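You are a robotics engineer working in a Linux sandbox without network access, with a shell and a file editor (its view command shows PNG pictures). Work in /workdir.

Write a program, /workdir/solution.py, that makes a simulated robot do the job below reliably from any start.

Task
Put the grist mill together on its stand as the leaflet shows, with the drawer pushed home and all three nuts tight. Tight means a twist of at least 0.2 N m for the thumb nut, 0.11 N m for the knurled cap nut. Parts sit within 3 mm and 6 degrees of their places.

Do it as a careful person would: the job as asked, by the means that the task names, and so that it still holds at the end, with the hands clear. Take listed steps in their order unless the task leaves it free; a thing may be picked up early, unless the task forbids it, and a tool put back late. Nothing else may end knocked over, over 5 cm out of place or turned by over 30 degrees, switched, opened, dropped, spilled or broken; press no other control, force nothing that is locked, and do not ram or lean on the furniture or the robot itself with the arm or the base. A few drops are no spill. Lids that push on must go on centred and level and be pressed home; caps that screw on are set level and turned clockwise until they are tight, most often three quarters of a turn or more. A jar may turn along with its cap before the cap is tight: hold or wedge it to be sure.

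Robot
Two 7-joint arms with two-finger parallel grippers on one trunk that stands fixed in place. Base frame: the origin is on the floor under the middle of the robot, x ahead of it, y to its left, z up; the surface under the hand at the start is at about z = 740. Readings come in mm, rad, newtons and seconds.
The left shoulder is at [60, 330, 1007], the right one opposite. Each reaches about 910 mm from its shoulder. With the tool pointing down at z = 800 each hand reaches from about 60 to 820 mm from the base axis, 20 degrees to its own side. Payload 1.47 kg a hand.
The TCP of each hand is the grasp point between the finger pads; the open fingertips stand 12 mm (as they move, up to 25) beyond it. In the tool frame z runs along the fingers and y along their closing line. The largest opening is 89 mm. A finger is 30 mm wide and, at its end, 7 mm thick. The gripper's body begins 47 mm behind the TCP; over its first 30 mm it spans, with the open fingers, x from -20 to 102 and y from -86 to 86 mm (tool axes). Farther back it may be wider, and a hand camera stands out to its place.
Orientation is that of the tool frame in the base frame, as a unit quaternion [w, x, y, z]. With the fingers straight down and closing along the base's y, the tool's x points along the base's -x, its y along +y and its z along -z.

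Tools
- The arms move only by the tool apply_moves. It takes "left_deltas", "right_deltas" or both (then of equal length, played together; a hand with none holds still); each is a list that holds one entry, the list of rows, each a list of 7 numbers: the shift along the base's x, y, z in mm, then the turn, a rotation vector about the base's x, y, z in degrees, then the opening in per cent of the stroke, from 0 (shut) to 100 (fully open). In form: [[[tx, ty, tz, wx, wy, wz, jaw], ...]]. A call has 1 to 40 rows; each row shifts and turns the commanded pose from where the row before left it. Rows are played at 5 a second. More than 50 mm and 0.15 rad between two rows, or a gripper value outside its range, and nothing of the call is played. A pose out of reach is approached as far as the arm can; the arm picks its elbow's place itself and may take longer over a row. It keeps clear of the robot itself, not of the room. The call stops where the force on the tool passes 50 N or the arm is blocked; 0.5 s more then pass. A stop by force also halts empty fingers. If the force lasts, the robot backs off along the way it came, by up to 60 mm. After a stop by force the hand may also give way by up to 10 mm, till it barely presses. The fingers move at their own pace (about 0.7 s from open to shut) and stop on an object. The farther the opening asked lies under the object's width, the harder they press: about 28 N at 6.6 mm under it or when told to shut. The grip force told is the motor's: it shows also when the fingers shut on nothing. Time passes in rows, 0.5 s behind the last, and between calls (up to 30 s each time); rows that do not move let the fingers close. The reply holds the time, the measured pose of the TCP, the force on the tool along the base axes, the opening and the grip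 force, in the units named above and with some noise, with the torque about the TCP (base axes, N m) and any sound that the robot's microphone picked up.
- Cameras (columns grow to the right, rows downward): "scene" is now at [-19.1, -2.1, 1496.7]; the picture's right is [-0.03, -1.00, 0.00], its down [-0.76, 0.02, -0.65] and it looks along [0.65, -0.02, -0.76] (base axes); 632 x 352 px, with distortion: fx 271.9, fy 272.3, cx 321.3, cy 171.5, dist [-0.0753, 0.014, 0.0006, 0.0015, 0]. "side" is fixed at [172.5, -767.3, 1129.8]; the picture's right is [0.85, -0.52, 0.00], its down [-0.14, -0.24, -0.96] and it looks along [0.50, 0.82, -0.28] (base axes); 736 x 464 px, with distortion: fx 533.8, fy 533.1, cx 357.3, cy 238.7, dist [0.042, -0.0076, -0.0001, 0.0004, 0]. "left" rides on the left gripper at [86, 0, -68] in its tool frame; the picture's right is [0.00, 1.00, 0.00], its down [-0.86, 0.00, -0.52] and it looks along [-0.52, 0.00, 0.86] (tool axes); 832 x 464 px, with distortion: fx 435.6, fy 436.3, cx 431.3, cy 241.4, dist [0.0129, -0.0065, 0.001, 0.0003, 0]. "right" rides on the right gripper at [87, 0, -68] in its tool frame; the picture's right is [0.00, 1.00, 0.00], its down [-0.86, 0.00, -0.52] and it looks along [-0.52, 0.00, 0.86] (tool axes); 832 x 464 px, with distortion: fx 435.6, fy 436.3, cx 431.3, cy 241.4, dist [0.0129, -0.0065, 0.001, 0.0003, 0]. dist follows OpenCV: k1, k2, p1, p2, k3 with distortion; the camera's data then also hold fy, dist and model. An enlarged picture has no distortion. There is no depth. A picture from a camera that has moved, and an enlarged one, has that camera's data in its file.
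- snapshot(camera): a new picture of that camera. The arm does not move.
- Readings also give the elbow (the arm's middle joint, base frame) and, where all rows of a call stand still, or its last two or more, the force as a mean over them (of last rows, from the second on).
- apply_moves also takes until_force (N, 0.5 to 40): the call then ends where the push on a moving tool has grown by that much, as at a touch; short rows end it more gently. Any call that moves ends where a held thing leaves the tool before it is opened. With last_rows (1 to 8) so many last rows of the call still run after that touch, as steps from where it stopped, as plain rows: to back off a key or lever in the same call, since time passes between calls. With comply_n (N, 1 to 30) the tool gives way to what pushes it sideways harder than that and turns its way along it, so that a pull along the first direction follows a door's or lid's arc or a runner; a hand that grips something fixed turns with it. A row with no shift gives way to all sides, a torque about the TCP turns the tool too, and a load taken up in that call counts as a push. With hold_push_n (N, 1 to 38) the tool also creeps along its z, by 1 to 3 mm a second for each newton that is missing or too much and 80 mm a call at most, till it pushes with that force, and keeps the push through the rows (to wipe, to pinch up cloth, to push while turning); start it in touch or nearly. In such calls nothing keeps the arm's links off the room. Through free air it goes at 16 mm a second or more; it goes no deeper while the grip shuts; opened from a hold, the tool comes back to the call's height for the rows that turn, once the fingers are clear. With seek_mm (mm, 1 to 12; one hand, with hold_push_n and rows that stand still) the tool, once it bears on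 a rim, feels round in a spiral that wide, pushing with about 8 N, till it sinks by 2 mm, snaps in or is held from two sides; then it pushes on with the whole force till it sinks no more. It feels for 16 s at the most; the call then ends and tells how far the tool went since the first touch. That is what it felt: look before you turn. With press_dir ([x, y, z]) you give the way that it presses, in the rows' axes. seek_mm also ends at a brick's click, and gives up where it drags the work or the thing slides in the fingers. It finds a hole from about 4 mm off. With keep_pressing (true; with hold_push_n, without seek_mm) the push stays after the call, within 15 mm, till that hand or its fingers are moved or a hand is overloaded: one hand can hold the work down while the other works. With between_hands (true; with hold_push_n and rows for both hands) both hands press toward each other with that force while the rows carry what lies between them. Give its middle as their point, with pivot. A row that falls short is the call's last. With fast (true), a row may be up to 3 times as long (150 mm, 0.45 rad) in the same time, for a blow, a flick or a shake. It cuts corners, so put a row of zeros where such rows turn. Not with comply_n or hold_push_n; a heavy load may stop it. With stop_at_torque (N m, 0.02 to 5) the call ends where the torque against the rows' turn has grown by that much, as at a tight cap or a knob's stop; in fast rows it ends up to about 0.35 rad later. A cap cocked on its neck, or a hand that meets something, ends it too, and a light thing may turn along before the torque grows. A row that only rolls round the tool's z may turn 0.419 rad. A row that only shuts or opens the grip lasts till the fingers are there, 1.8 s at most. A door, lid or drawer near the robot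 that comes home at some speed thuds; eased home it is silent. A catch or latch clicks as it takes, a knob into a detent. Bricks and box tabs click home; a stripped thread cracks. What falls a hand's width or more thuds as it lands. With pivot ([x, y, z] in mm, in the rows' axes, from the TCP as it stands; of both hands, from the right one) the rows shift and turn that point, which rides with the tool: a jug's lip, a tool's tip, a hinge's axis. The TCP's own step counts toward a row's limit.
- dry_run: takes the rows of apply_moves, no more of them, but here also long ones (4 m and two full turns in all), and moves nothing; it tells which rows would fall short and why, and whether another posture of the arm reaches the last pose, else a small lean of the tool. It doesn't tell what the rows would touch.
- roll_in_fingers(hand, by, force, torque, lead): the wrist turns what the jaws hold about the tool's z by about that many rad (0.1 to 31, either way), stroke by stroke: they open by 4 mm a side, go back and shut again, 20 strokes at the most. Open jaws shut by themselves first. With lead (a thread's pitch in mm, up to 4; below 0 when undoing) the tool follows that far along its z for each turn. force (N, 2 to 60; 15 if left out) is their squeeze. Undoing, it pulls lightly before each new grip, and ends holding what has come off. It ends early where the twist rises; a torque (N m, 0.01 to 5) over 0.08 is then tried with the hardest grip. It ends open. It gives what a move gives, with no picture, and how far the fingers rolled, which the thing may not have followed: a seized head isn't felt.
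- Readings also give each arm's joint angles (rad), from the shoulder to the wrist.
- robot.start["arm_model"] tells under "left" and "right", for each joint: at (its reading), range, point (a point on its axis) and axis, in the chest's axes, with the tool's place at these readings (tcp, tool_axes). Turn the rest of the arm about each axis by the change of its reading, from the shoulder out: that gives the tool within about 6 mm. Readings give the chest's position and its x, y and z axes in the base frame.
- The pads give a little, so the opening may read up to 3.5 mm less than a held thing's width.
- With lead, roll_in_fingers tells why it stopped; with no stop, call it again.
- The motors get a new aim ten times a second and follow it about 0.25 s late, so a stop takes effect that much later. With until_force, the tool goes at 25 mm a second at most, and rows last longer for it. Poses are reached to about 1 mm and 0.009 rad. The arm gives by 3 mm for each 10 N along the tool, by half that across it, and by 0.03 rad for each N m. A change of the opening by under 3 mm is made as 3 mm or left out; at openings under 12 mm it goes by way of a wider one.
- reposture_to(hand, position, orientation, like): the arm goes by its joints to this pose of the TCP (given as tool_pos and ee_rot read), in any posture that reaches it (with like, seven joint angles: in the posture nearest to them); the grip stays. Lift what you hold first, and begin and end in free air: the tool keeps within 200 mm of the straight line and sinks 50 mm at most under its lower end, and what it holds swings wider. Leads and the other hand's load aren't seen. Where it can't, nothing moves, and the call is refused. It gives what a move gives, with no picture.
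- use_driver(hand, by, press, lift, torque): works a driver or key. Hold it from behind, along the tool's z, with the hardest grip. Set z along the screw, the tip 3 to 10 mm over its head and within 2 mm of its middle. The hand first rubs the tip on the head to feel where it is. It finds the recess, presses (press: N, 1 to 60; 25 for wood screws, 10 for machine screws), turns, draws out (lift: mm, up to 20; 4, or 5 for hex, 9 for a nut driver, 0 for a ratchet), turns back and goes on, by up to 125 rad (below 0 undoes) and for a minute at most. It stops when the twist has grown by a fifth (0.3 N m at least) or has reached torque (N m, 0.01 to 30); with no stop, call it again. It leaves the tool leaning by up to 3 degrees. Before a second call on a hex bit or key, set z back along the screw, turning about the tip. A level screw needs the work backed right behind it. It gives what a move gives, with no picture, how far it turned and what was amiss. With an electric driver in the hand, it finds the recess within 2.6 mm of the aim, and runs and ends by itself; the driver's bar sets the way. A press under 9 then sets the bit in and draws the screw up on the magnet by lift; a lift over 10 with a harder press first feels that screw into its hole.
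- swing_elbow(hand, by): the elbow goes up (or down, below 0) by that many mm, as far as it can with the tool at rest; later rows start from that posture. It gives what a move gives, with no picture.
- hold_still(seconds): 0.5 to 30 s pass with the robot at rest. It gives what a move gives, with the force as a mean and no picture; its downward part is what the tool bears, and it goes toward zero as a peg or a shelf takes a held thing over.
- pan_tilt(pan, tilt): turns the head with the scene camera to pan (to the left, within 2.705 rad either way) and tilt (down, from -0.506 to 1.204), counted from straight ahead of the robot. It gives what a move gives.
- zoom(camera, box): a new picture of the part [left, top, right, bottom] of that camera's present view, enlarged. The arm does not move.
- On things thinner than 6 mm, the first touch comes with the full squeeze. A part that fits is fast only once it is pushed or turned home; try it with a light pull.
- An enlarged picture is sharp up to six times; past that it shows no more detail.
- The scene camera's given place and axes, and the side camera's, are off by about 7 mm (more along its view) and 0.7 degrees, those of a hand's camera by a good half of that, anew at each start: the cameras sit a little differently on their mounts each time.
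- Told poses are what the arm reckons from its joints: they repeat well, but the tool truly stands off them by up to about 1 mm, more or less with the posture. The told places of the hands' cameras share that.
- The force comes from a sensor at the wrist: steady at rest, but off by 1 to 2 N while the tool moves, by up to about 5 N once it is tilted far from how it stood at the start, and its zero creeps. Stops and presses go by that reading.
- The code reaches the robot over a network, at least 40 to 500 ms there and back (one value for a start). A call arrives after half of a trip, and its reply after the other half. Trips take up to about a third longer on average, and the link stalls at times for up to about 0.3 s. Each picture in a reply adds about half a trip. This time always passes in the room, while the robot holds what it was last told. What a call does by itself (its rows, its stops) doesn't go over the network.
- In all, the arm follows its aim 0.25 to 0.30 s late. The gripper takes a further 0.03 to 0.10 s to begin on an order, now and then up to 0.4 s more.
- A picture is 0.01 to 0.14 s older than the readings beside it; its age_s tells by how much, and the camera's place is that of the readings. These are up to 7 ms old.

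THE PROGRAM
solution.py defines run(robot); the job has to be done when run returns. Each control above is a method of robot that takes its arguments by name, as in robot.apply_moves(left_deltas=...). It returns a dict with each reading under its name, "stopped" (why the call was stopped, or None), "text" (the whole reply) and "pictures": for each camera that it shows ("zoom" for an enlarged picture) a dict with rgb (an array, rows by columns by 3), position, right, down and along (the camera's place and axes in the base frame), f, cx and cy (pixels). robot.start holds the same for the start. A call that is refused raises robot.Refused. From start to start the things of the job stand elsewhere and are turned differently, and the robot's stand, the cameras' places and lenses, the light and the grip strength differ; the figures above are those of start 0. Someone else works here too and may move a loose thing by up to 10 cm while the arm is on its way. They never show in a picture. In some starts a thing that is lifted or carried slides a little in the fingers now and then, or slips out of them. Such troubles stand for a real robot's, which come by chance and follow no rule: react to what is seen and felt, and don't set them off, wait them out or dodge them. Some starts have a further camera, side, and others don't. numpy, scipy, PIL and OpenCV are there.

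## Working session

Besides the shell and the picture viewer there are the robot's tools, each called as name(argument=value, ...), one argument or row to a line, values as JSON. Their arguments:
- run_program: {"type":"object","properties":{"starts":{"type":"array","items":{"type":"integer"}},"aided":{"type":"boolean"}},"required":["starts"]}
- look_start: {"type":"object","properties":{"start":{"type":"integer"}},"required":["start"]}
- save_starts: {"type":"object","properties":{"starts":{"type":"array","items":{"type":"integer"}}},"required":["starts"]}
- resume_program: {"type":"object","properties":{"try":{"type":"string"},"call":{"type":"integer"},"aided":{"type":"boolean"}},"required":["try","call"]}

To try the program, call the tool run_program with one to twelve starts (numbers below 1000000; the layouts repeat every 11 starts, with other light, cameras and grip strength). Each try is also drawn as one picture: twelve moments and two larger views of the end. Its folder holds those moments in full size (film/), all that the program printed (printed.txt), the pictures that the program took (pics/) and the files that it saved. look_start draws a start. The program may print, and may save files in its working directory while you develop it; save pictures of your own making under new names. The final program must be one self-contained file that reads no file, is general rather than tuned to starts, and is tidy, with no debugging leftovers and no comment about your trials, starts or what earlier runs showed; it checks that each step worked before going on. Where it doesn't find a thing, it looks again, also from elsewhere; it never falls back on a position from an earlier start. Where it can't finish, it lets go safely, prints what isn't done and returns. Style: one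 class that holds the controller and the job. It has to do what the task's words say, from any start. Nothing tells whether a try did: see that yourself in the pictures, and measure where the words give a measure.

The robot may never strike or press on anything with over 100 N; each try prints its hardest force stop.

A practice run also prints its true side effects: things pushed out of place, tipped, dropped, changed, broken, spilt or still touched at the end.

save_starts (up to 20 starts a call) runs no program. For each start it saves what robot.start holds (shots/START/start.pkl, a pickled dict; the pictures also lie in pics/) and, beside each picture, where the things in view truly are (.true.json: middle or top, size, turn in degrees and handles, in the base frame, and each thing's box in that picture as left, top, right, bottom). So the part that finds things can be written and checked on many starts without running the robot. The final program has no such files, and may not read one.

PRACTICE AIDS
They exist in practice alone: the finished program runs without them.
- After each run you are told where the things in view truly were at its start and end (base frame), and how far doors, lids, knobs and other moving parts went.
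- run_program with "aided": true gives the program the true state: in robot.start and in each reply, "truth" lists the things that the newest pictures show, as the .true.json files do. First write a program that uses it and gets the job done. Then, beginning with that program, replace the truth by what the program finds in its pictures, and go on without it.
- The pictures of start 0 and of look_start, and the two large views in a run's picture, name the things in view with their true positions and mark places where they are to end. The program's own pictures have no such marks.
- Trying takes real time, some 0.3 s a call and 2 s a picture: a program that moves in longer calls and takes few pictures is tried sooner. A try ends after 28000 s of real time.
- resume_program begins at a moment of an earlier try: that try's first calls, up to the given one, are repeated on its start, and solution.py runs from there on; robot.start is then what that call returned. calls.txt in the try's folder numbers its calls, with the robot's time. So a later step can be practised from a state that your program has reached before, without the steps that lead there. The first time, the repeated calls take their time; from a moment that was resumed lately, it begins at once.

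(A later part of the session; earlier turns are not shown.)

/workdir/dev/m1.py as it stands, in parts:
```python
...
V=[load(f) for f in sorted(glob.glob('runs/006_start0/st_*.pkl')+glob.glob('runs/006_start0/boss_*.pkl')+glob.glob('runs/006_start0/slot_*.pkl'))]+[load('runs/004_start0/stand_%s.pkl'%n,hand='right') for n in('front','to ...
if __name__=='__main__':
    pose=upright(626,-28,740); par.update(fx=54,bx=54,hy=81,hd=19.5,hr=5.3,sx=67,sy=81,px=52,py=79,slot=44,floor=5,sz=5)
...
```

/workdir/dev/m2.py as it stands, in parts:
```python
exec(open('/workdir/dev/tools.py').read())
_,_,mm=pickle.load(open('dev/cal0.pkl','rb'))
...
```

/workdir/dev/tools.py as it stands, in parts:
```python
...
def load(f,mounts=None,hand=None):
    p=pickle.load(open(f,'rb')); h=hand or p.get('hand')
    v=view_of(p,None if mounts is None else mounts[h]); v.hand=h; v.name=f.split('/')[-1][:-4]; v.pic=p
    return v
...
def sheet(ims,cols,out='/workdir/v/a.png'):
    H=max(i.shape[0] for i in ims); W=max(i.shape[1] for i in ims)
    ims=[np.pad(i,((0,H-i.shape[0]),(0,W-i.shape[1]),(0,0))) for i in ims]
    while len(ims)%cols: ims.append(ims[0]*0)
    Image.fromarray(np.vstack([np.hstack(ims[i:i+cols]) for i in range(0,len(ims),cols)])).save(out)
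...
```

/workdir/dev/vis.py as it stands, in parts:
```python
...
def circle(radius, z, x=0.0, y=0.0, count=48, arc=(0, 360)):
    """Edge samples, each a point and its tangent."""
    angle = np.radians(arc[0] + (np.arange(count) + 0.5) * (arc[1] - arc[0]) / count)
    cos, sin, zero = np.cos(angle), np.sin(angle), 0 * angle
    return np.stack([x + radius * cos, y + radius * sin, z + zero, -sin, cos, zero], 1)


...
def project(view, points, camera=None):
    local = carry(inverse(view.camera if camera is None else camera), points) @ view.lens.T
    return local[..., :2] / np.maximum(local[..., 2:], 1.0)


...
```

run_program(
  starts=[0,1,2,3,4,5,6,7,8,9,10],
)

```text
start 0: the program ran to its end; ended at 38 s after 20 calls; force stops 0; side effects: none; picture: runs/007_start0/film.png
truly, at the start (base frame, mm): grits drawer middle [565.0, 263.0, 760.0], turned -160.0 degrees; sieve ring middle [719.0, 437.0, 745.0], turned 85.0 degrees; brass bush middle [494.0, -316.0, 748.0], turned -40.0 degrees; brass bush middle [771.0, -146.0, 748.0], turned 152.0 degrees; mill spindle middle [731.0, -345.0, 816.0], turned -84.0 degrees; cone burr middle [553.0, -319.0, 751.0], turned 148.0 degrees; feed worm middle [481.0, -74.0, 752.0], turned 128.0 degrees; burr housing middle [681.0, 130.0, 758.0], turned 6.0 degrees; ring burr middle [455.0, 190.0, 751.0], turned 8.0 degrees; enamel hopper middle [693.0, 264.0, 763.0], turned 86.0 degrees; spacer sleeve middle [720.0, -236.0, 790.0], turned -84.0 degrees; spacer sleeve middle [725.0, -286.0, 790.0], turned -84.0 degrees; bridge bar middle [671.0, -301.0, 760.0], turned -84.0 degrees; mill crank middle [469.0, 83.0, 759.0], turned 79.0 degrees; thumb nut middle [537.0, -88.0, 746.0], turned -12.0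 degrees; thumb nut middle [879.0, -284.0, 746.0], turned 175.0 degrees
truly, at the end (base frame, mm): grits drawer middle [565.0, 263.0, 760.0], turned -160.0 degrees; sieve ring middle [719.0, 437.0, 745.0], turned 85.0 degrees; brass bush middle [494.0, -316.0, 748.0], turned -40.0 degrees; brass bush middle [771.0, -146.0, 748.0], turned 152.0 degrees; mill spindle middle [731.0, -345.0, 816.0], turned -84.0 degrees; cone burr middle [553.0, -319.0, 751.0], turned 148.0 degrees; feed worm middle [481.0, -74.0, 752.0], turned 128.0 degrees; burr housing middle [681.0, 130.0, 758.0], turned 6.0 degrees; ring burr middle [455.0, 190.0, 751.0], turned 8.0 degrees; enamel hopper middle [693.0, 264.0, 763.0], turned 86.0 degrees; spacer sleeve middle [720.0, -236.0, 790.0], turned -84.0 degrees; spacer sleeve middle [725.0, -286.0, 790.0], turned -84.0 degrees; bridge bar middle [671.0, -301.0, 760.0], turned -84.0 degrees; mill crank middle [469.0, 83.0, 759.0], turned 79.0 degrees; thumb nut middle [537.0, -88.0, 746.0], turned -12.0 degrees; thumb nut middle [879.0, -284.0, 746.0], turned 175.0 degrees
{'left': [359.2, 157.0, 1087.2], 'right': [356.9, -161.2, 1118.6]}

start 1: the program ran to its end; ended at 31 s after 20 calls; force stops 0; side effects: none; picture: runs/007_start1/film.png
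truly, at the start (base frame, mm): grits drawer middle [578.0, 399.0, 760.0], turned 11.0 degrees; sieve ring middle [506.0, -73.0, 745.0], turned -124.0 degrees; brass bush middle [902.0, -203.0, 748.0], turned 162.0 degrees; brass bush middle [801.0, -286.0, 748.0], turned 149.0 degrees; mill spindle middle [676.0, -393.0, 816.0], turned -101.0 degrees; cone burr middle [518.0, -249.0, 751.0], turned 173.0 degrees; feed worm middle [453.0, -265.0, 752.0], turned -10.0 degrees; burr housing middle [658.0, 115.0, 758.0], turned 20.0 degrees; ring burr middle [542.0, 239.0, 751.0], turned 0.0 degrees; enamel hopper middle [718.0, 413.0, 763.0], turned 7.0 degrees; spacer sleeve middle [697.0, -286.0, 790.0], turned -101.0 degrees; spacer sleeve middle [688.0, -335.0, 790.0], turned -101.0 degrees; bridge bar middle [631.0, -334.0, 760.0], turned -101.0 degrees; mill crank middle [359.0, 235.0, 759.0], turned 49.0 degrees; thumb nut middle [505.0, 73.0, 746.0], turned -86.0 degrees; thumb nut middle [715.0, -34.0, 746.0], turned -31.0 degrees
truly, at the end (base frame, mm): grits drawer middle [578.0, 399.0, 760.0], turned 11.0 degrees; sieve ring middle [506.0, -73.0, 745.0], turned -124.0 degrees; brass bush middle [902.0, -203.0, 748.0], turned 162.0 degrees; brass bush middle [801.0, -286.0, 748.0], turned 149.0 degrees; mill spindle middle [676.0, -393.0, 816.0], turned -101.0 degrees; cone burr middle [518.0, -249.0, 751.0], turned 173.0 degrees; feed worm middle [453.0, -265.0, 752.0], turned -10.0 degrees; burr housing middle [658.0, 115.0, 758.0], turned 20.0 degrees; ring burr middle [542.0, 239.0, 751.0], turned 0.0 degrees; enamel hopper middle [718.0, 413.0, 763.0], turned 7.0 degrees; spacer sleeve middle [697.0, -286.0, 790.0], turned -101.0 degrees;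 spacer sleeve middle [688.0, -335.0, 790.0], turned -101.0 degrees; bridge bar middle [631.0, -334.0, 760.0], turned -101.0 degrees; mill crank middle [359.0, 235.0, 759.0], turned 49.0 degrees; thumb nut middle [505.0, 73.0, 746.0], turned -86.0 degrees; thumb nut middle [715.0, -34.0, 746.0], turned -31.0 degrees
{'left': [361.5, 150.5, 1095.8], 'right': [345.3, -611.4, 1125.7]}

start 2: the program ran to its end; ended at 35 s after 20 calls; force stops 0; side effects: none; picture: runs/007_start2/film.png
truly, at the start (base frame, mm): grits drawer middle [348.0, 314.0, 760.0], turned 117.0 degrees; sieve ring middle [686.0, 128.0, 745.0], turned 48.0 degrees; brass bush middle [688.0, -482.0, 748.0], turned 92.0 degrees; brass bush middle [839.0, -355.0, 748.0], turned -52.0 degrees; mill spindle middle [745.0, -334.0, 816.0], turned -92.0 degrees; cone burr middle [719.0, -119.0, 751.0], turned 91.0 degrees; feed worm middle [884.0, -403.0, 752.0], turned -14.0 degrees; burr housing middle [391.0, 71.0, 758.0], turned -79.0 degrees; ring burr middle [525.0, 176.0, 751.0], turned -40.0 degrees; enamel hopper middle [621.0, 379.0, 763.0], turned -137.0 degrees; spacer sleeve middle [749.0, -224.0, 790.0], turned -92.0 degrees; spacer sleeve middle [747.0, -274.0, 790.0], turned -92.0 degrees; bridge bar middle [691.0, -282.0, 760.0], turned -92.0 degrees; mill crank middle [773.0, -32.0, 759.0], turned -42.0 degrees; thumb nut middle [615.0, -433.0, 746.0], turned 110.0 degrees; thumb nut middle [558.0, -276.0, 746.0], turned 113.0 degrees
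truly, at the end (base frame, mm): grits drawer middle [348.0, 314.0, 760.0], turned 117.0 degrees; sieve ring middle [686.0, 128.0, 745.0], turned 48.0 degrees; brass bush middle [688.0, -482.0, 748.0], turned 92.0 degrees; brass bush middle [839.0, -355.0, 748.0], turned -52.0 degrees; mill spindle middle [745.0, -334.0, 816.0], turned -92.0 degrees; cone burr middle [719.0, -119.0, 751.0], turned 91.0 degrees; feed worm middle [884.0, -403.0, 752.0], turned -14.0 degrees; burr housing middle [391.0, 71.0, 758.0], turned -79.0 degrees; ring burr middle [525.0, 176.0, 751.0], turned -40.0 degrees; enamel hopper middle [621.0, 379.0, 763.0], turned -137.0 degrees; spacer sleeve middle [749.0, -224.0, 790.0], turned -92.0 degrees; spacer sleeve middle [747.0, -274.0, 790.0], turned -92.0 degrees; bridge bar middle [691.0, -282.0, 760.0], turned -92.0 degrees; mill crank middle [773.0, -32.0, 759.0], turned -42.0 degrees; thumb nut middle [615.0, -433.0, 746.0], turned 110.0 degrees; thumb nut middle [558.0, -276.0, 746.0], turned 113.0 degrees
{'left': [378.4, 101.4, 1098.0], 'right': [414.3, -207.5, 1067.6]}

start 3: the program ran to its end; ended at 25 s after 20 calls; force stops 0; side effects: none; picture: runs/007_start3/film.png
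truly, at the start (base frame, mm): grits drawer middle [626.0, 314.0, 760.0], turned -95.0 degrees; sieve ring middle [560.0, 141.0, 745.0], turned 53.0 degrees; brass bush middle [536.0, -267.0, 748.0], turned -173.0 degrees; mill spindle middle [734.0, -293.0, 816.0], turned -88.0 degrees; cone burr middle [522.0, -4.0, 751.0], turned 131.0 degrees; feed worm middle [577.0, -131.0, 752.0], turned -110.0 degrees; burr housing middle [769.0, 239.0, 758.0], turned -99.0 degrees; ring burr middle [531.0, 496.0, 751.0], turned -35.0 degrees; enamel hopper middle [728.0, 447.0, 763.0], turned -87.0 degrees; spacer sleeve middle [731.0, -183.0, 790.0], turned -88.0 degrees; spacer sleeve middle [733.0, -233.0, 790.0], turned -88.0 degrees; bridge bar middle [677.0, -245.0, 760.0], turned -88.0 degrees; mill crank middle [396.0, 185.0, 759.0], turned 109.0 degrees; thumb nut middle [598.0, -190.0, 746.0], turned -144.0 degrees; thumb nut middle [519.0, -205.0, 746.0], turned -19.0 degrees; knurled cap nut middle [830.0, -348.0, 747.0], turned -111.0 degrees
truly, at the end (base frame, mm): grits drawer middle [626.0, 314.0, 760.0], turned -95.0 degrees; sieve ring middle [560.0, 141.0, 745.0], turned 53.0 degrees; brass bush middle [536.0, -267.0, 748.0], turned -173.0 degrees; mill spindle middle [734.0, -293.0, 816.0], turned -88.0 degrees; cone burr middle [522.0, -4.0, 751.0], turned 131.0 degrees; feed worm middle [577.0, -131.0, 752.0], turned -110.0 degrees; burr housing middle [769.0, 239.0, 758.0], turned -99.0 degrees; ring burr middle [531.0, 496.0, 751.0], turned -35.0 degrees; enamel hopper middle [728.0, 447.0, 763.0], turned -87.0 degrees; spacer sleeve middle [731.0, -183.0, 790.0], turned -88.0 degrees; spacer sleeve middle [733.0, -233.0, 790.0], turned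 -88.0 degrees; bridge bar middle [677.0, -245.0, 760.0], turned -88.0 degrees; mill crank middle [396.0, 185.0, 759.0], turned 109.0 degrees; thumb nut middle [598.0, -190.0, 746.0], turned -144.0 degrees; thumb nut middle [519.0, -205.0, 746.0], turned -19.0 degrees; knurled cap nut middle [830.0, -348.0, 747.0], turned -111.0 degrees
{'left': [368.9, 131.1, 1077.9], 'right': [405.6, -222.6, 1100.0]}

start 4: the program ran to its end; ended at 32 s after 20 calls; force stops 0; side effects: none; picture: runs/007_start4/film.png
truly, at the start (base frame, mm): grits drawer middle [430.0, 404.0, 760.0], turned -121.0 degrees; sieve ring middle [338.0, 71.0, 745.0], turned -124.0 degrees; brass bush middle [817.0, -184.0, 748.0], turned -113.0 degrees; brass bush middle [440.0, -200.0, 748.0], turned -94.0 degrees; mill spindle middle [708.0, -325.0, 816.0], turned -67.0 degrees; cone burr middle [762.0, -505.0, 751.0], turned 111.0 degrees; feed worm middle [723.0, -145.0, 752.0], turned 4.0 degrees; burr housing middle [599.0, 130.0, 758.0], turned -171.0 degrees; ring burr middle [502.0, -98.0, 751.0], turned 154.0 degrees; enamel hopper middle [698.0, 253.0, 763.0], turned -169.0 degrees; spacer sleeve middle [664.0, -224.0, 790.0], turned -67.0 degrees; spacer sleeve middle [684.0, -270.0, 790.0], turned -67.0 degrees; bridge bar middle [636.0, -301.0, 760.0], turned -67.0 degrees; mill crank middle [578.0, 294.0, 759.0], turned -119.0 degrees; thumb nut middle [749.0, -70.0, 746.0], turned -100.0 degrees; thumb nut middle [874.0, -455.0, 746.0], turned 116.0 degrees
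truly, at the end (base frame, mm): grits drawer middle [430.0, 404.0, 760.0], turned -121.0 degrees; sieve ring middle [338.0, 71.0, 745.0], turned -124.0 degrees; brass bush middle [817.0, -184.0, 748.0], turned -113.0 degrees; brass bush middle [440.0, -200.0, 748.0], turned -94.0 degrees; mill spindle middle [708.0, -325.0, 816.0], turned -67.0 degrees; cone burr middle [762.0, -505.0, 751.0], turned 111.0 degrees; feed worm middle [723.0, -145.0, 752.0], turned 4.0 degrees; burr housing middle [599.0, 130.0, 758.0], turned -171.0 degrees; ring burr middle [502.0, -98.0, 751.0], turned 154.0 degrees; enamel hopper middle [698.0, 253.0, 763.0], turned -169.0 degrees; spacer sleeve middle [664.0, -224.0, 790.0], turned -67.0 degrees; spacer sleeve middle [684.0, -270.0, 790.0], turned -67.0 degrees; bridge bar middle [636.0, -301.0, 760.0], turned -67.0 degrees; mill crank middle [578.0, 294.0, 759.0], turned -119.0 degrees; thumb nut middle [749.0, -70.0, 746.0], turned -100.0 degrees; thumb nut middle [874.0, -455.0, 746.0], turned 116.0 degrees
{'left': [382.7, 83.3, 1152.6], 'right': [389.4, -249.6, 1087.5]}
stopped (left hand): the arm was blocked (forearm on something outside); the commanded pose is now the measured one
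stopped (left hand): the arm was blocked (forearm on something outside); the commanded pose is now the measured one

start 5: the program ran to its end; ended at 26 s after 20 calls; force stops 0; side effects: none; picture: runs/007_start5/film.png
truly, at the start (base frame, mm): grits drawer middle [572.0, 393.0, 760.0], turned -104.0 degrees; sieve ring middle [538.0, 5.0, 745.0], turned 71.0 degrees; brass bush middle [562.0, -194.0, 748.0], turned 157.0 degrees; brass bush middle [371.0, -124.0, 748.0], turned 71.0 degrees; mill spindle middle [788.0, -314.0, 816.0], turned -72.0 degrees; cone burr middle [542.0, -131.0, 751.0], turned 129.0 degrees; feed worm middle [630.0, -169.0, 752.0], turned 111.0 degrees; burr housing middle [697.0, 242.0, 758.0], turned 163.0 degrees; ring burr middle [550.0, 126.0, 751.0], turned 26.0 degrees; enamel hopper middle [748.0, 446.0, 763.0], turned -146.0 degrees; spacer sleeve middle [754.0, -209.0, 790.0], turned -72.0 degrees; spacer sleeve middle [769.0, -257.0, 790.0], turned -72.0 degrees; bridge bar middle [719.0, -284.0, 760.0], turned -72.0 degrees; mill crank middle [845.0, 25.0, 759.0], turned 15.0 degrees; thumb nut middle [679.0, -125.0, 746.0], turned -86.0 degrees; thumb nut middle [502.0, -249.0, 746.0], turned -48.0 degrees
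truly, at the end (base frame, mm): grits drawer middle [572.0, 393.0, 760.0], turned -104.0 degrees; sieve ring middle [538.0, 5.0, 745.0], turned 71.0 degrees; brass bush middle [562.0, -194.0, 748.0], turned 157.0 degrees; brass bush middle [371.0, -124.0, 748.0], turned 71.0 degrees; mill spindle middle [788.0, -314.0, 816.0], turned -72.0 degrees; cone burr middle [542.0, -131.0, 751.0], turned 129.0 degrees; feed worm middle [630.0, -169.0, 752.0], turned 111.0 degrees; burr housing middle [697.0, 242.0, 758.0], turned 163.0 degrees; ring burr middle [550.0, 126.0, 751.0], turned 26.0 degrees; enamel hopper middle [748.0, 446.0, 763.0], turned -146.0 degrees; spacer sleeve middle [754.0, -209.0, 790.0], turned -72.0 degrees; spacer sleeve middle [769.0, -257.0, 790.0], turned -72.0 degrees; bridge bar middle [719.0, -284.0, 760.0], turned -72.0 degrees; mill crank middle [845.0, 25.0, 759.0], turned 15.0 degrees; thumb nut middle [679.0, -125.0, 746.0], turned -86.0 degrees; thumb nut middle [502.0, -249.0, 746.0], turned -48.0 degrees
{'left': [367.6, 133.5, 1134.6], 'right': [465.7, -166.1, 1055.5]}

start 6: the program ran to its end; ended at 32 s after 20 calls; force stops 0; side effects: none; picture: runs/007_start6/film.png
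truly, at the start (base frame, mm): grits drawer middle [479.0, 342.0, 760.0], turned 3.0 degrees; sieve ring middle [777.0, -10.0, 745.0], turned -156.0 degrees; brass bush middle [393.0, -80.0, 748.0], turned -105.0 degrees; brass bush middle [515.0, -399.0, 748.0], turned -29.0 degrees; mill spindle middle [762.0, -326.0, 816.0], turned -103.0 degrees; cone burr middle [540.0, -169.0, 751.0], turned 125.0 degrees; feed worm middle [635.0, -385.0, 752.0], turned 90.0 degrees; burr housing middle [734.0, 176.0, 758.0], turned -88.0 degrees; ring burr middle [567.0, 229.0, 751.0], turned 75.0 degrees; enamel hopper middle [706.0, 423.0, 763.0], turned -29.0 degrees; spacer sleeve middle [786.0, -219.0, 790.0], turned -103.0 degrees; spacer sleeve middle [775.0, -268.0, 790.0], turned -103.0 degrees; bridge bar middle [718.0, -265.0, 760.0], turned -103.0 degrees; mill crank middle [556.0, 122.0, 759.0], turned 114.0 degrees; thumb nut middle [465.0, -252.0, 746.0], turned -10.0 degrees; thumb nut middle [465.0, 26.0, 746.0], turned 33.0 degrees
truly, at the end (base frame, mm): grits drawer middle [479.0, 342.0, 760.0], turned 3.0 degrees; sieve ring middle [777.0, -10.0, 745.0], turned -156.0 degrees; brass bush middle [393.0, -80.0, 748.0], turned -105.0 degrees; brass bush middle [515.0, -399.0, 748.0], turned -29.0 degrees; mill spindle middle [762.0, -326.0, 816.0], turned -103.0 degrees; cone burr middle [540.0, -169.0, 751.0], turned 125.0 degrees; feed worm middle [635.0, -385.0, 752.0], turned 90.0 degrees; burr housing middle [734.0, 176.0, 758.0], turned -88.0 degrees; ring burr middle [567.0, 229.0, 751.0], turned 75.0 degrees; enamel hopper middle [706.0, 423.0, 763.0], turned -29.0 degrees; spacer sleeve middle [786.0, -219.0, 790.0], turned -103.0 degrees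; spacer sleeve middle [775.0, -268.0, 790.0], turned -103.0 degrees; bridge bar middle [718.0, -265.0, 760.0], turned -103.0 degrees; mill crank middle [556.0, 122.0, 759.0], turned 114.0 degrees; thumb nut middle [465.0, -252.0, 746.0], turned -10.0 degrees; thumb nut middle [465.0, 26.0, 746.0], turned 33.0 degrees
{'left': [380.9, 93.5, 1112.0], 'right': [406.1, -222.3, 1090.4]}

start 7: the program ran to its end; ended at 27 s after 20 calls; force stops 0; side effects: none; picture: runs/007_start7/film.png
truly, at the start (base frame, mm): grits drawer middle [483.0, 362.0, 760.0], turned -161.0 degrees; sieve ring middle [511.0, 75.0, 745.0], turned 37.0 degrees; brass bush middle [669.0, 102.0, 748.0], turned -83.0 degrees; brass bush middle [449.0, 6.0, 748.0], turned -18.0 degrees; mill spindle middle [705.0, -284.0, 816.0], turned -84.0 degrees; cone burr middle [727.0, 80.0, 751.0], turned -157.0 degrees; feed worm middle [887.0, -106.0, 752.0], turned -104.0 degrees; burr housing middle [688.0, 238.0, 758.0], turned 169.0 degrees; ring burr middle [510.0, 176.0, 751.0], turned -137.0 degrees; enamel hopper middle [705.0, 411.0, 763.0], turned -2.0 degrees; spacer sleeve middle [695.0, -174.0, 790.0], turned -84.0 degrees; spacer sleeve middle [700.0, -224.0, 790.0], turned -84.0 degrees; bridge bar middle [645.0, -239.0, 760.0], turned -84.0 degrees; mill crank middle [460.0, -70.0, 759.0], turned 147.0 degrees; thumb nut middle [749.0, 1.0, 746.0], turned 0.0 degrees; thumb nut middle [808.0, -68.0, 746.0], turned 93.0 degrees
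truly, at the end (base frame, mm): grits drawer middle [483.0, 362.0, 760.0], turned -161.0 degrees; sieve ring middle [511.0, 75.0, 745.0], turned 37.0 degrees; brass bush middle [669.0, 102.0, 748.0], turned -83.0 degrees; brass bush middle [449.0, 6.0, 748.0], turned -18.0 degrees; mill spindle middle [705.0, -284.0, 816.0], turned -84.0 degrees; cone burr middle [727.0, 80.0, 751.0], turned -157.0 degrees; feed worm middle [887.0, -106.0, 752.0], turned -104.0 degrees; burr housing middle [688.0, 238.0, 758.0], turned 169.0 degrees; ring burr middle [510.0, 176.0, 751.0], turned -137.0 degrees; enamel hopper middle [705.0, 411.0, 763.0], turned -2.0 degrees; spacer sleeve middle [695.0, -174.0, 790.0], turned -84.0 degrees; spacer sleeve middle [700.0, -224.0, 790.0], turned -84.0 degrees; bridge bar middle [645.0, -239.0, 760.0], turned -84.0 degrees; mill crank middle [460.0, -70.0, 759.0], turned 147.0 degrees; thumb nut middle [749.0, 1.0, 746.0], turned 0.0 degrees; thumb nut middle [808.0, -68.0, 746.0], turned 93.0 degrees
{'left': [349.8, 176.2, 1115.4], 'right': [432.8, -163.3, 1056.8]}

start 8: the program ran to its end; ended at 32 s after 20 calls; force stops 0; side effects: none; picture: runs/007_start8/film.png
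truly, at the start (base frame, mm): grits drawer middle [445.0, 304.0, 760.0], turned -7.0 degrees; sieve ring middle [426.0, -44.0, 745.0], turned -4.0 degrees; brass bush middle [795.0, -131.0, 748.0], turned -94.0 degrees; brass bush middle [504.0, -105.0, 748.0], turned -127.0 degrees; mill spindle middle [697.0, -366.0, 816.0], turned -91.0 degrees; cone burr middle [843.0, -293.0, 751.0], turned -93.0 degrees; feed worm middle [363.0, -311.0, 752.0], turned 59.0 degrees; burr housing middle [626.0, 180.0, 758.0], turned 151.0 degrees; ring burr middle [741.0, 55.0, 751.0], turned 94.0 degrees; enamel hopper middle [697.0, 347.0, 763.0], turned -163.0 degrees; spacer sleeve middle [699.0, -256.0, 790.0], turned -91.0 degrees; spacer sleeve middle [698.0, -306.0, 790.0], turned -91.0 degrees; bridge bar middle [642.0, -315.0, 760.0], turned -91.0 degrees; mill crank middle [790.0, -85.0, 759.0], turned -2.0 degrees; thumb nut middle [510.0, -43.0, 746.0], turned 45.0 degrees; thumb nut middle [685.0, -149.0, 746.0], turned -92.0 degrees
truly, at the end (base frame, mm): grits drawer middle [445.0, 304.0, 760.0], turned -7.0 degrees; sieve ring middle [426.0, -44.0, 745.0], turned -4.0 degrees; brass bush middle [795.0, -131.0, 748.0], turned -94.0 degrees; brass bush middle [504.0, -105.0, 748.0], turned -127.0 degrees; mill spindle middle [697.0, -366.0, 816.0], turned -91.0 degrees; cone burr middle [843.0, -293.0, 751.0], turned -93.0 degrees; feed worm middle [363.0, -311.0, 752.0], turned 59.0 degrees; burr housing middle [626.0, 180.0, 758.0], turned 151.0 degrees; ring burr middle [741.0, 55.0, 751.0], turned 94.0 degrees; enamel hopper middle [697.0, 347.0, 763.0], turned -163.0 degrees; spacer sleeve middle [699.0, -256.0, 790.0], turned -91.0 degrees; spacer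 sleeve middle [698.0, -306.0, 790.0], turned -91.0 degrees; bridge bar middle [642.0, -315.0, 760.0], turned -91.0 degrees; mill crank middle [790.0, -85.0, 759.0], turned -2.0 degrees; thumb nut middle [510.0, -43.0, 746.0], turned 45.0 degrees; thumb nut middle [685.0, -149.0, 746.0], turned -92.0 degrees
{'left': [374.6, 113.5, 1093.0], 'right': [396.7, -237.9, 1060.2]}

start 9: the program ran to its end; ended at 33 s after 20 calls; force stops 0; side effects: none; picture: runs/007_start9/film.png
truly, at the start (base frame, mm): grits drawer middle [466.0, 471.0, 760.0], turned -94.0 degrees; sieve ring middle [474.0, 217.0, 745.0], turned 17.0 degrees; brass bush middle [602.0, -193.0, 748.0], turned 87.0 degrees; brass bush middle [804.0, -8.0, 748.0], turned -138.0 degrees; mill spindle middle [746.0, -225.0, 816.0], turned -90.0 degrees; cone burr middle [483.0, -333.0, 751.0], turned -92.0 degrees; feed worm middle [493.0, 99.0, 752.0], turned 84.0 degrees; burr housing middle [722.0, 320.0, 758.0], turned -77.0 degrees; ring burr middle [405.0, 335.0, 751.0], turned -3.0 degrees; enamel hopper middle [703.0, 483.0, 763.0], turned -103.0 degrees; spacer sleeve middle [746.0, -115.0, 790.0], turned -90.0 degrees; spacer sleeve middle [746.0, -165.0, 790.0], turned -90.0 degrees; bridge bar middle [690.0, -175.0, 760.0], turned -90.0 degrees; mill crank middle [759.0, 82.0, 759.0], turned 131.0 degrees; thumb nut middle [626.0, -49.0, 746.0], turned -69.0 degrees; thumb nut middle [529.0, -79.0, 746.0], turned -68.0 degrees
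truly, at the end (base frame, mm): grits drawer middle [466.0, 471.0, 760.0], turned -94.0 degrees; sieve ring middle [474.0, 217.0, 745.0], turned 17.0 degrees; brass bush middle [602.0, -193.0, 748.0], turned 87.0 degrees; brass bush middle [804.0, -8.0, 748.0], turned -138.0 degrees; mill spindle middle [746.0, -225.0, 816.0], turned -90.0 degrees; cone burr middle [483.0, -333.0, 751.0], turned -92.0 degrees; feed worm middle [493.0, 99.0, 752.0], turned 84.0 degrees; burr housing middle [722.0, 320.0, 758.0], turned -77.0 degrees; ring burr middle [405.0, 335.0, 751.0], turned -3.0 degrees; enamel hopper middle [703.0, 483.0, 763.0], turned -103.0 degrees; spacer sleeve middle [746.0, -115.0, 790.0], turned -90.0 degrees; spacer sleeve middle [746.0, -165.0, 790.0], turned -90.0 degrees; bridge bar middle [690.0, -175.0, 760.0], turned -90.0 degrees; mill crank middle [759.0, 82.0, 759.0], turned 131.0 degrees; thumb nut middle [626.0, -49.0, 746.0], turned -69.0 degrees; thumb nut middle [529.0, -79.0, 746.0], turned -68.0 degrees
{'left': [388.5, 251.4, 1080.6], 'right': [400.4, -540.9, 1156.6]}

start 10: the program ran to its end; ended at 29 s after 20 calls; force stops 0; side effects: none; picture: runs/007_start10/film.png
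truly, at the start (base frame, mm): grits drawer middle [483.0, 345.0, 760.0], turned -147.0 degrees; sieve ring middle [673.0, 123.0, 745.0], turned 123.0 degrees; brass bush middle [866.0, -233.0, 748.0], turned 180.0 degrees; brass bush middle [542.0, -206.0, 748.0], turned -164.0 degrees; mill spindle middle [706.0, -374.0, 816.0], turned -83.0 degrees; cone burr middle [541.0, 59.0, 751.0], turned -110.0 degrees; feed worm middle [364.0, -153.0, 752.0], turned -102.0 degrees; burr housing middle [810.0, -104.0, 758.0], turned -164.0 degrees; ring burr middle [416.0, 134.0, 751.0], turned -49.0 degrees; enamel hopper middle [678.0, 245.0, 763.0], turned 96.0 degrees; spacer sleeve middle [692.0, -265.0, 790.0], turned -83.0 degrees; spacer sleeve middle [699.0, -314.0, 790.0], turned -83.0 degrees; bridge bar middle [644.0, -332.0, 760.0], turned -83.0 degrees; mill crank middle [714.0, -198.0, 759.0], turned -6.0 degrees; thumb nut middle [457.0, -121.0, 746.0], turned -93.0 degrees; thumb nut middle [472.0, -348.0, 746.0], turned -69.0 degrees
truly, at the end (base frame, mm): grits drawer middle [483.0, 345.0, 760.0], turned -147.0 degrees; sieve ring middle [673.0, 123.0, 745.0], turned 123.0 degrees; brass bush middle [866.0, -233.0, 748.0], turned 180.0 degrees; brass bush middle [542.0, -206.0, 748.0], turned -164.0 degrees; mill spindle middle [706.0, -374.0, 816.0], turned -83.0 degrees; cone burr middle [541.0, 59.0, 751.0], turned -110.0 degrees; feed worm middle [364.0, -153.0, 752.0], turned -102.0 degrees; burr housing middle [810.0, -104.0, 758.0], turned -164.0 degrees; ring burr middle [416.0, 134.0, 751.0], turned -49.0 degrees; enamel hopper middle [678.0, 245.0, 763.0], turned 96.0 degrees; spacer sleeve middle [692.0, -265.0, 790.0], turned -83.0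 degrees; spacer sleeve middle [699.0, -314.0, 790.0], turned -83.0 degrees; bridge bar middle [644.0, -332.0, 760.0], turned -83.0 degrees; mill crank middle [714.0, -198.0, 759.0], turned -6.0 degrees; thumb nut middle [457.0, -121.0, 746.0], turned -93.0 degrees; thumb nut middle [472.0, -348.0, 746.0], turned -69.0 degrees
{'left': [366.5, 138.1, 1158.5], 'right': [326.2, -217.4, 1139.8]}
stopped (left hand): the arm was blocked; the commanded pose is now the measured one
stopped (left hand): the arm was blocked (forearm on something outside); the commanded pose is now the measured one
stopped (left hand): the arm was blocked (forearm on something outside); the commanded pose is now the measured one
stopped (left hand): the arm was blocked (forearm on something outside); the commanded pose is now the measured one
```

```bash
cd /workdir; ls runs
```

```text
002_start0
003_start0
004_start0
005_start0
006_start0
007_start0
007_start1
007_start10
007_start2
007_start3
007_start4
007_start5
007_start6
007_start7
007_start8
007_start9
```

```bash
cd /workdir; cat > dev/ortho.py <<'EOF'
exec(open('/workdir/dev/tools.py').read())
def ortho(V,z=740,s=0.4):
    X,Y=np.meshgrid(np.arange(1080,200,-1/s),np.arange(760,-740,-1/s),indexing='ij')
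    P=np.stack([X,Y,X*0+z],-1); out=np.zeros(X.shape+(3,),np.uint8); best=np.full(X.shape,1e9)
    for v in V:
        uv=project(v,P).astype(np.float32)
        ok=(uv[...,0]>2)&(uv[...,0]<829)&(uv[...,1]>2)&(uv[...,1]<461)&~((uv[...,1]>335)&(abs(abs(uv[...,0]-431)-245)<90))
        d=np.where(ok,np.hypot(X-v.camera[0,3],Y-v.camera[1,3]),2e9)
        im=cv2.remap(v.rgb,uv[...,0],uv[...,1],cv2.INTER_LINEAR); m=d<best; out[m]=im[m]; best[m]=d[m]
    for x in range(200,1100,100):
        for y in range(-700,800,100): cv2.circle(out,(int((760-y)*s),int((1080-x)*s)),1 if y and x!=600 else 2,(0,0,255),-1)
    return out
if __name__=='__main__':
    ims=[]
    for st in range(11):
        V=[load(f) for f in sorted(glob.glob('runs/007_start%d/sv_*.pkl'%st))]
        im=ortho(V); cv2.putText(im,str(st),(4,14),0,0.5,(255,255,0),1); ims.append(im)
    sheet(ims,3)
EOF
python3 dev/ortho.py; for s in 4 10; do python3 - <<EOF
import pickle
for i in range(4):
    p=pickle.load(open('/workdir/runs/007_start$s/sv_left%d.pkl'%i,'rb')); print(p['tool'][:3,3])
print(pickle.load(open('/workdir/shots/$s/start.pkl','rb'))['left_joint angles'],pickle.load(open('/workdir/shots/$s/start.pkl','rb'))['left_elbow'])
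EOF
done
```

```text
[ 400.4  330.1 1070.1]
[ 700.1  330.3 1069.5]
[ 700.   101.9 1069.5]
[ 410.5   94.8 1072.5]
[0.707, -0.204, -0.047, 1.723, -0.009, 1.623, -2.48] [55.9, 337.1, 1305.0]
[ 386.4  181.  1137.6]
[ 699.9  330.1 1069.5]
[ 700.1  100.  1070.3]
[ 402.9   94.3 1067.1]
[0.723, -0.347, -0.124, 1.834, -0.042, 1.653, -2.539] [26.0, 369.0, 1299.9]
```

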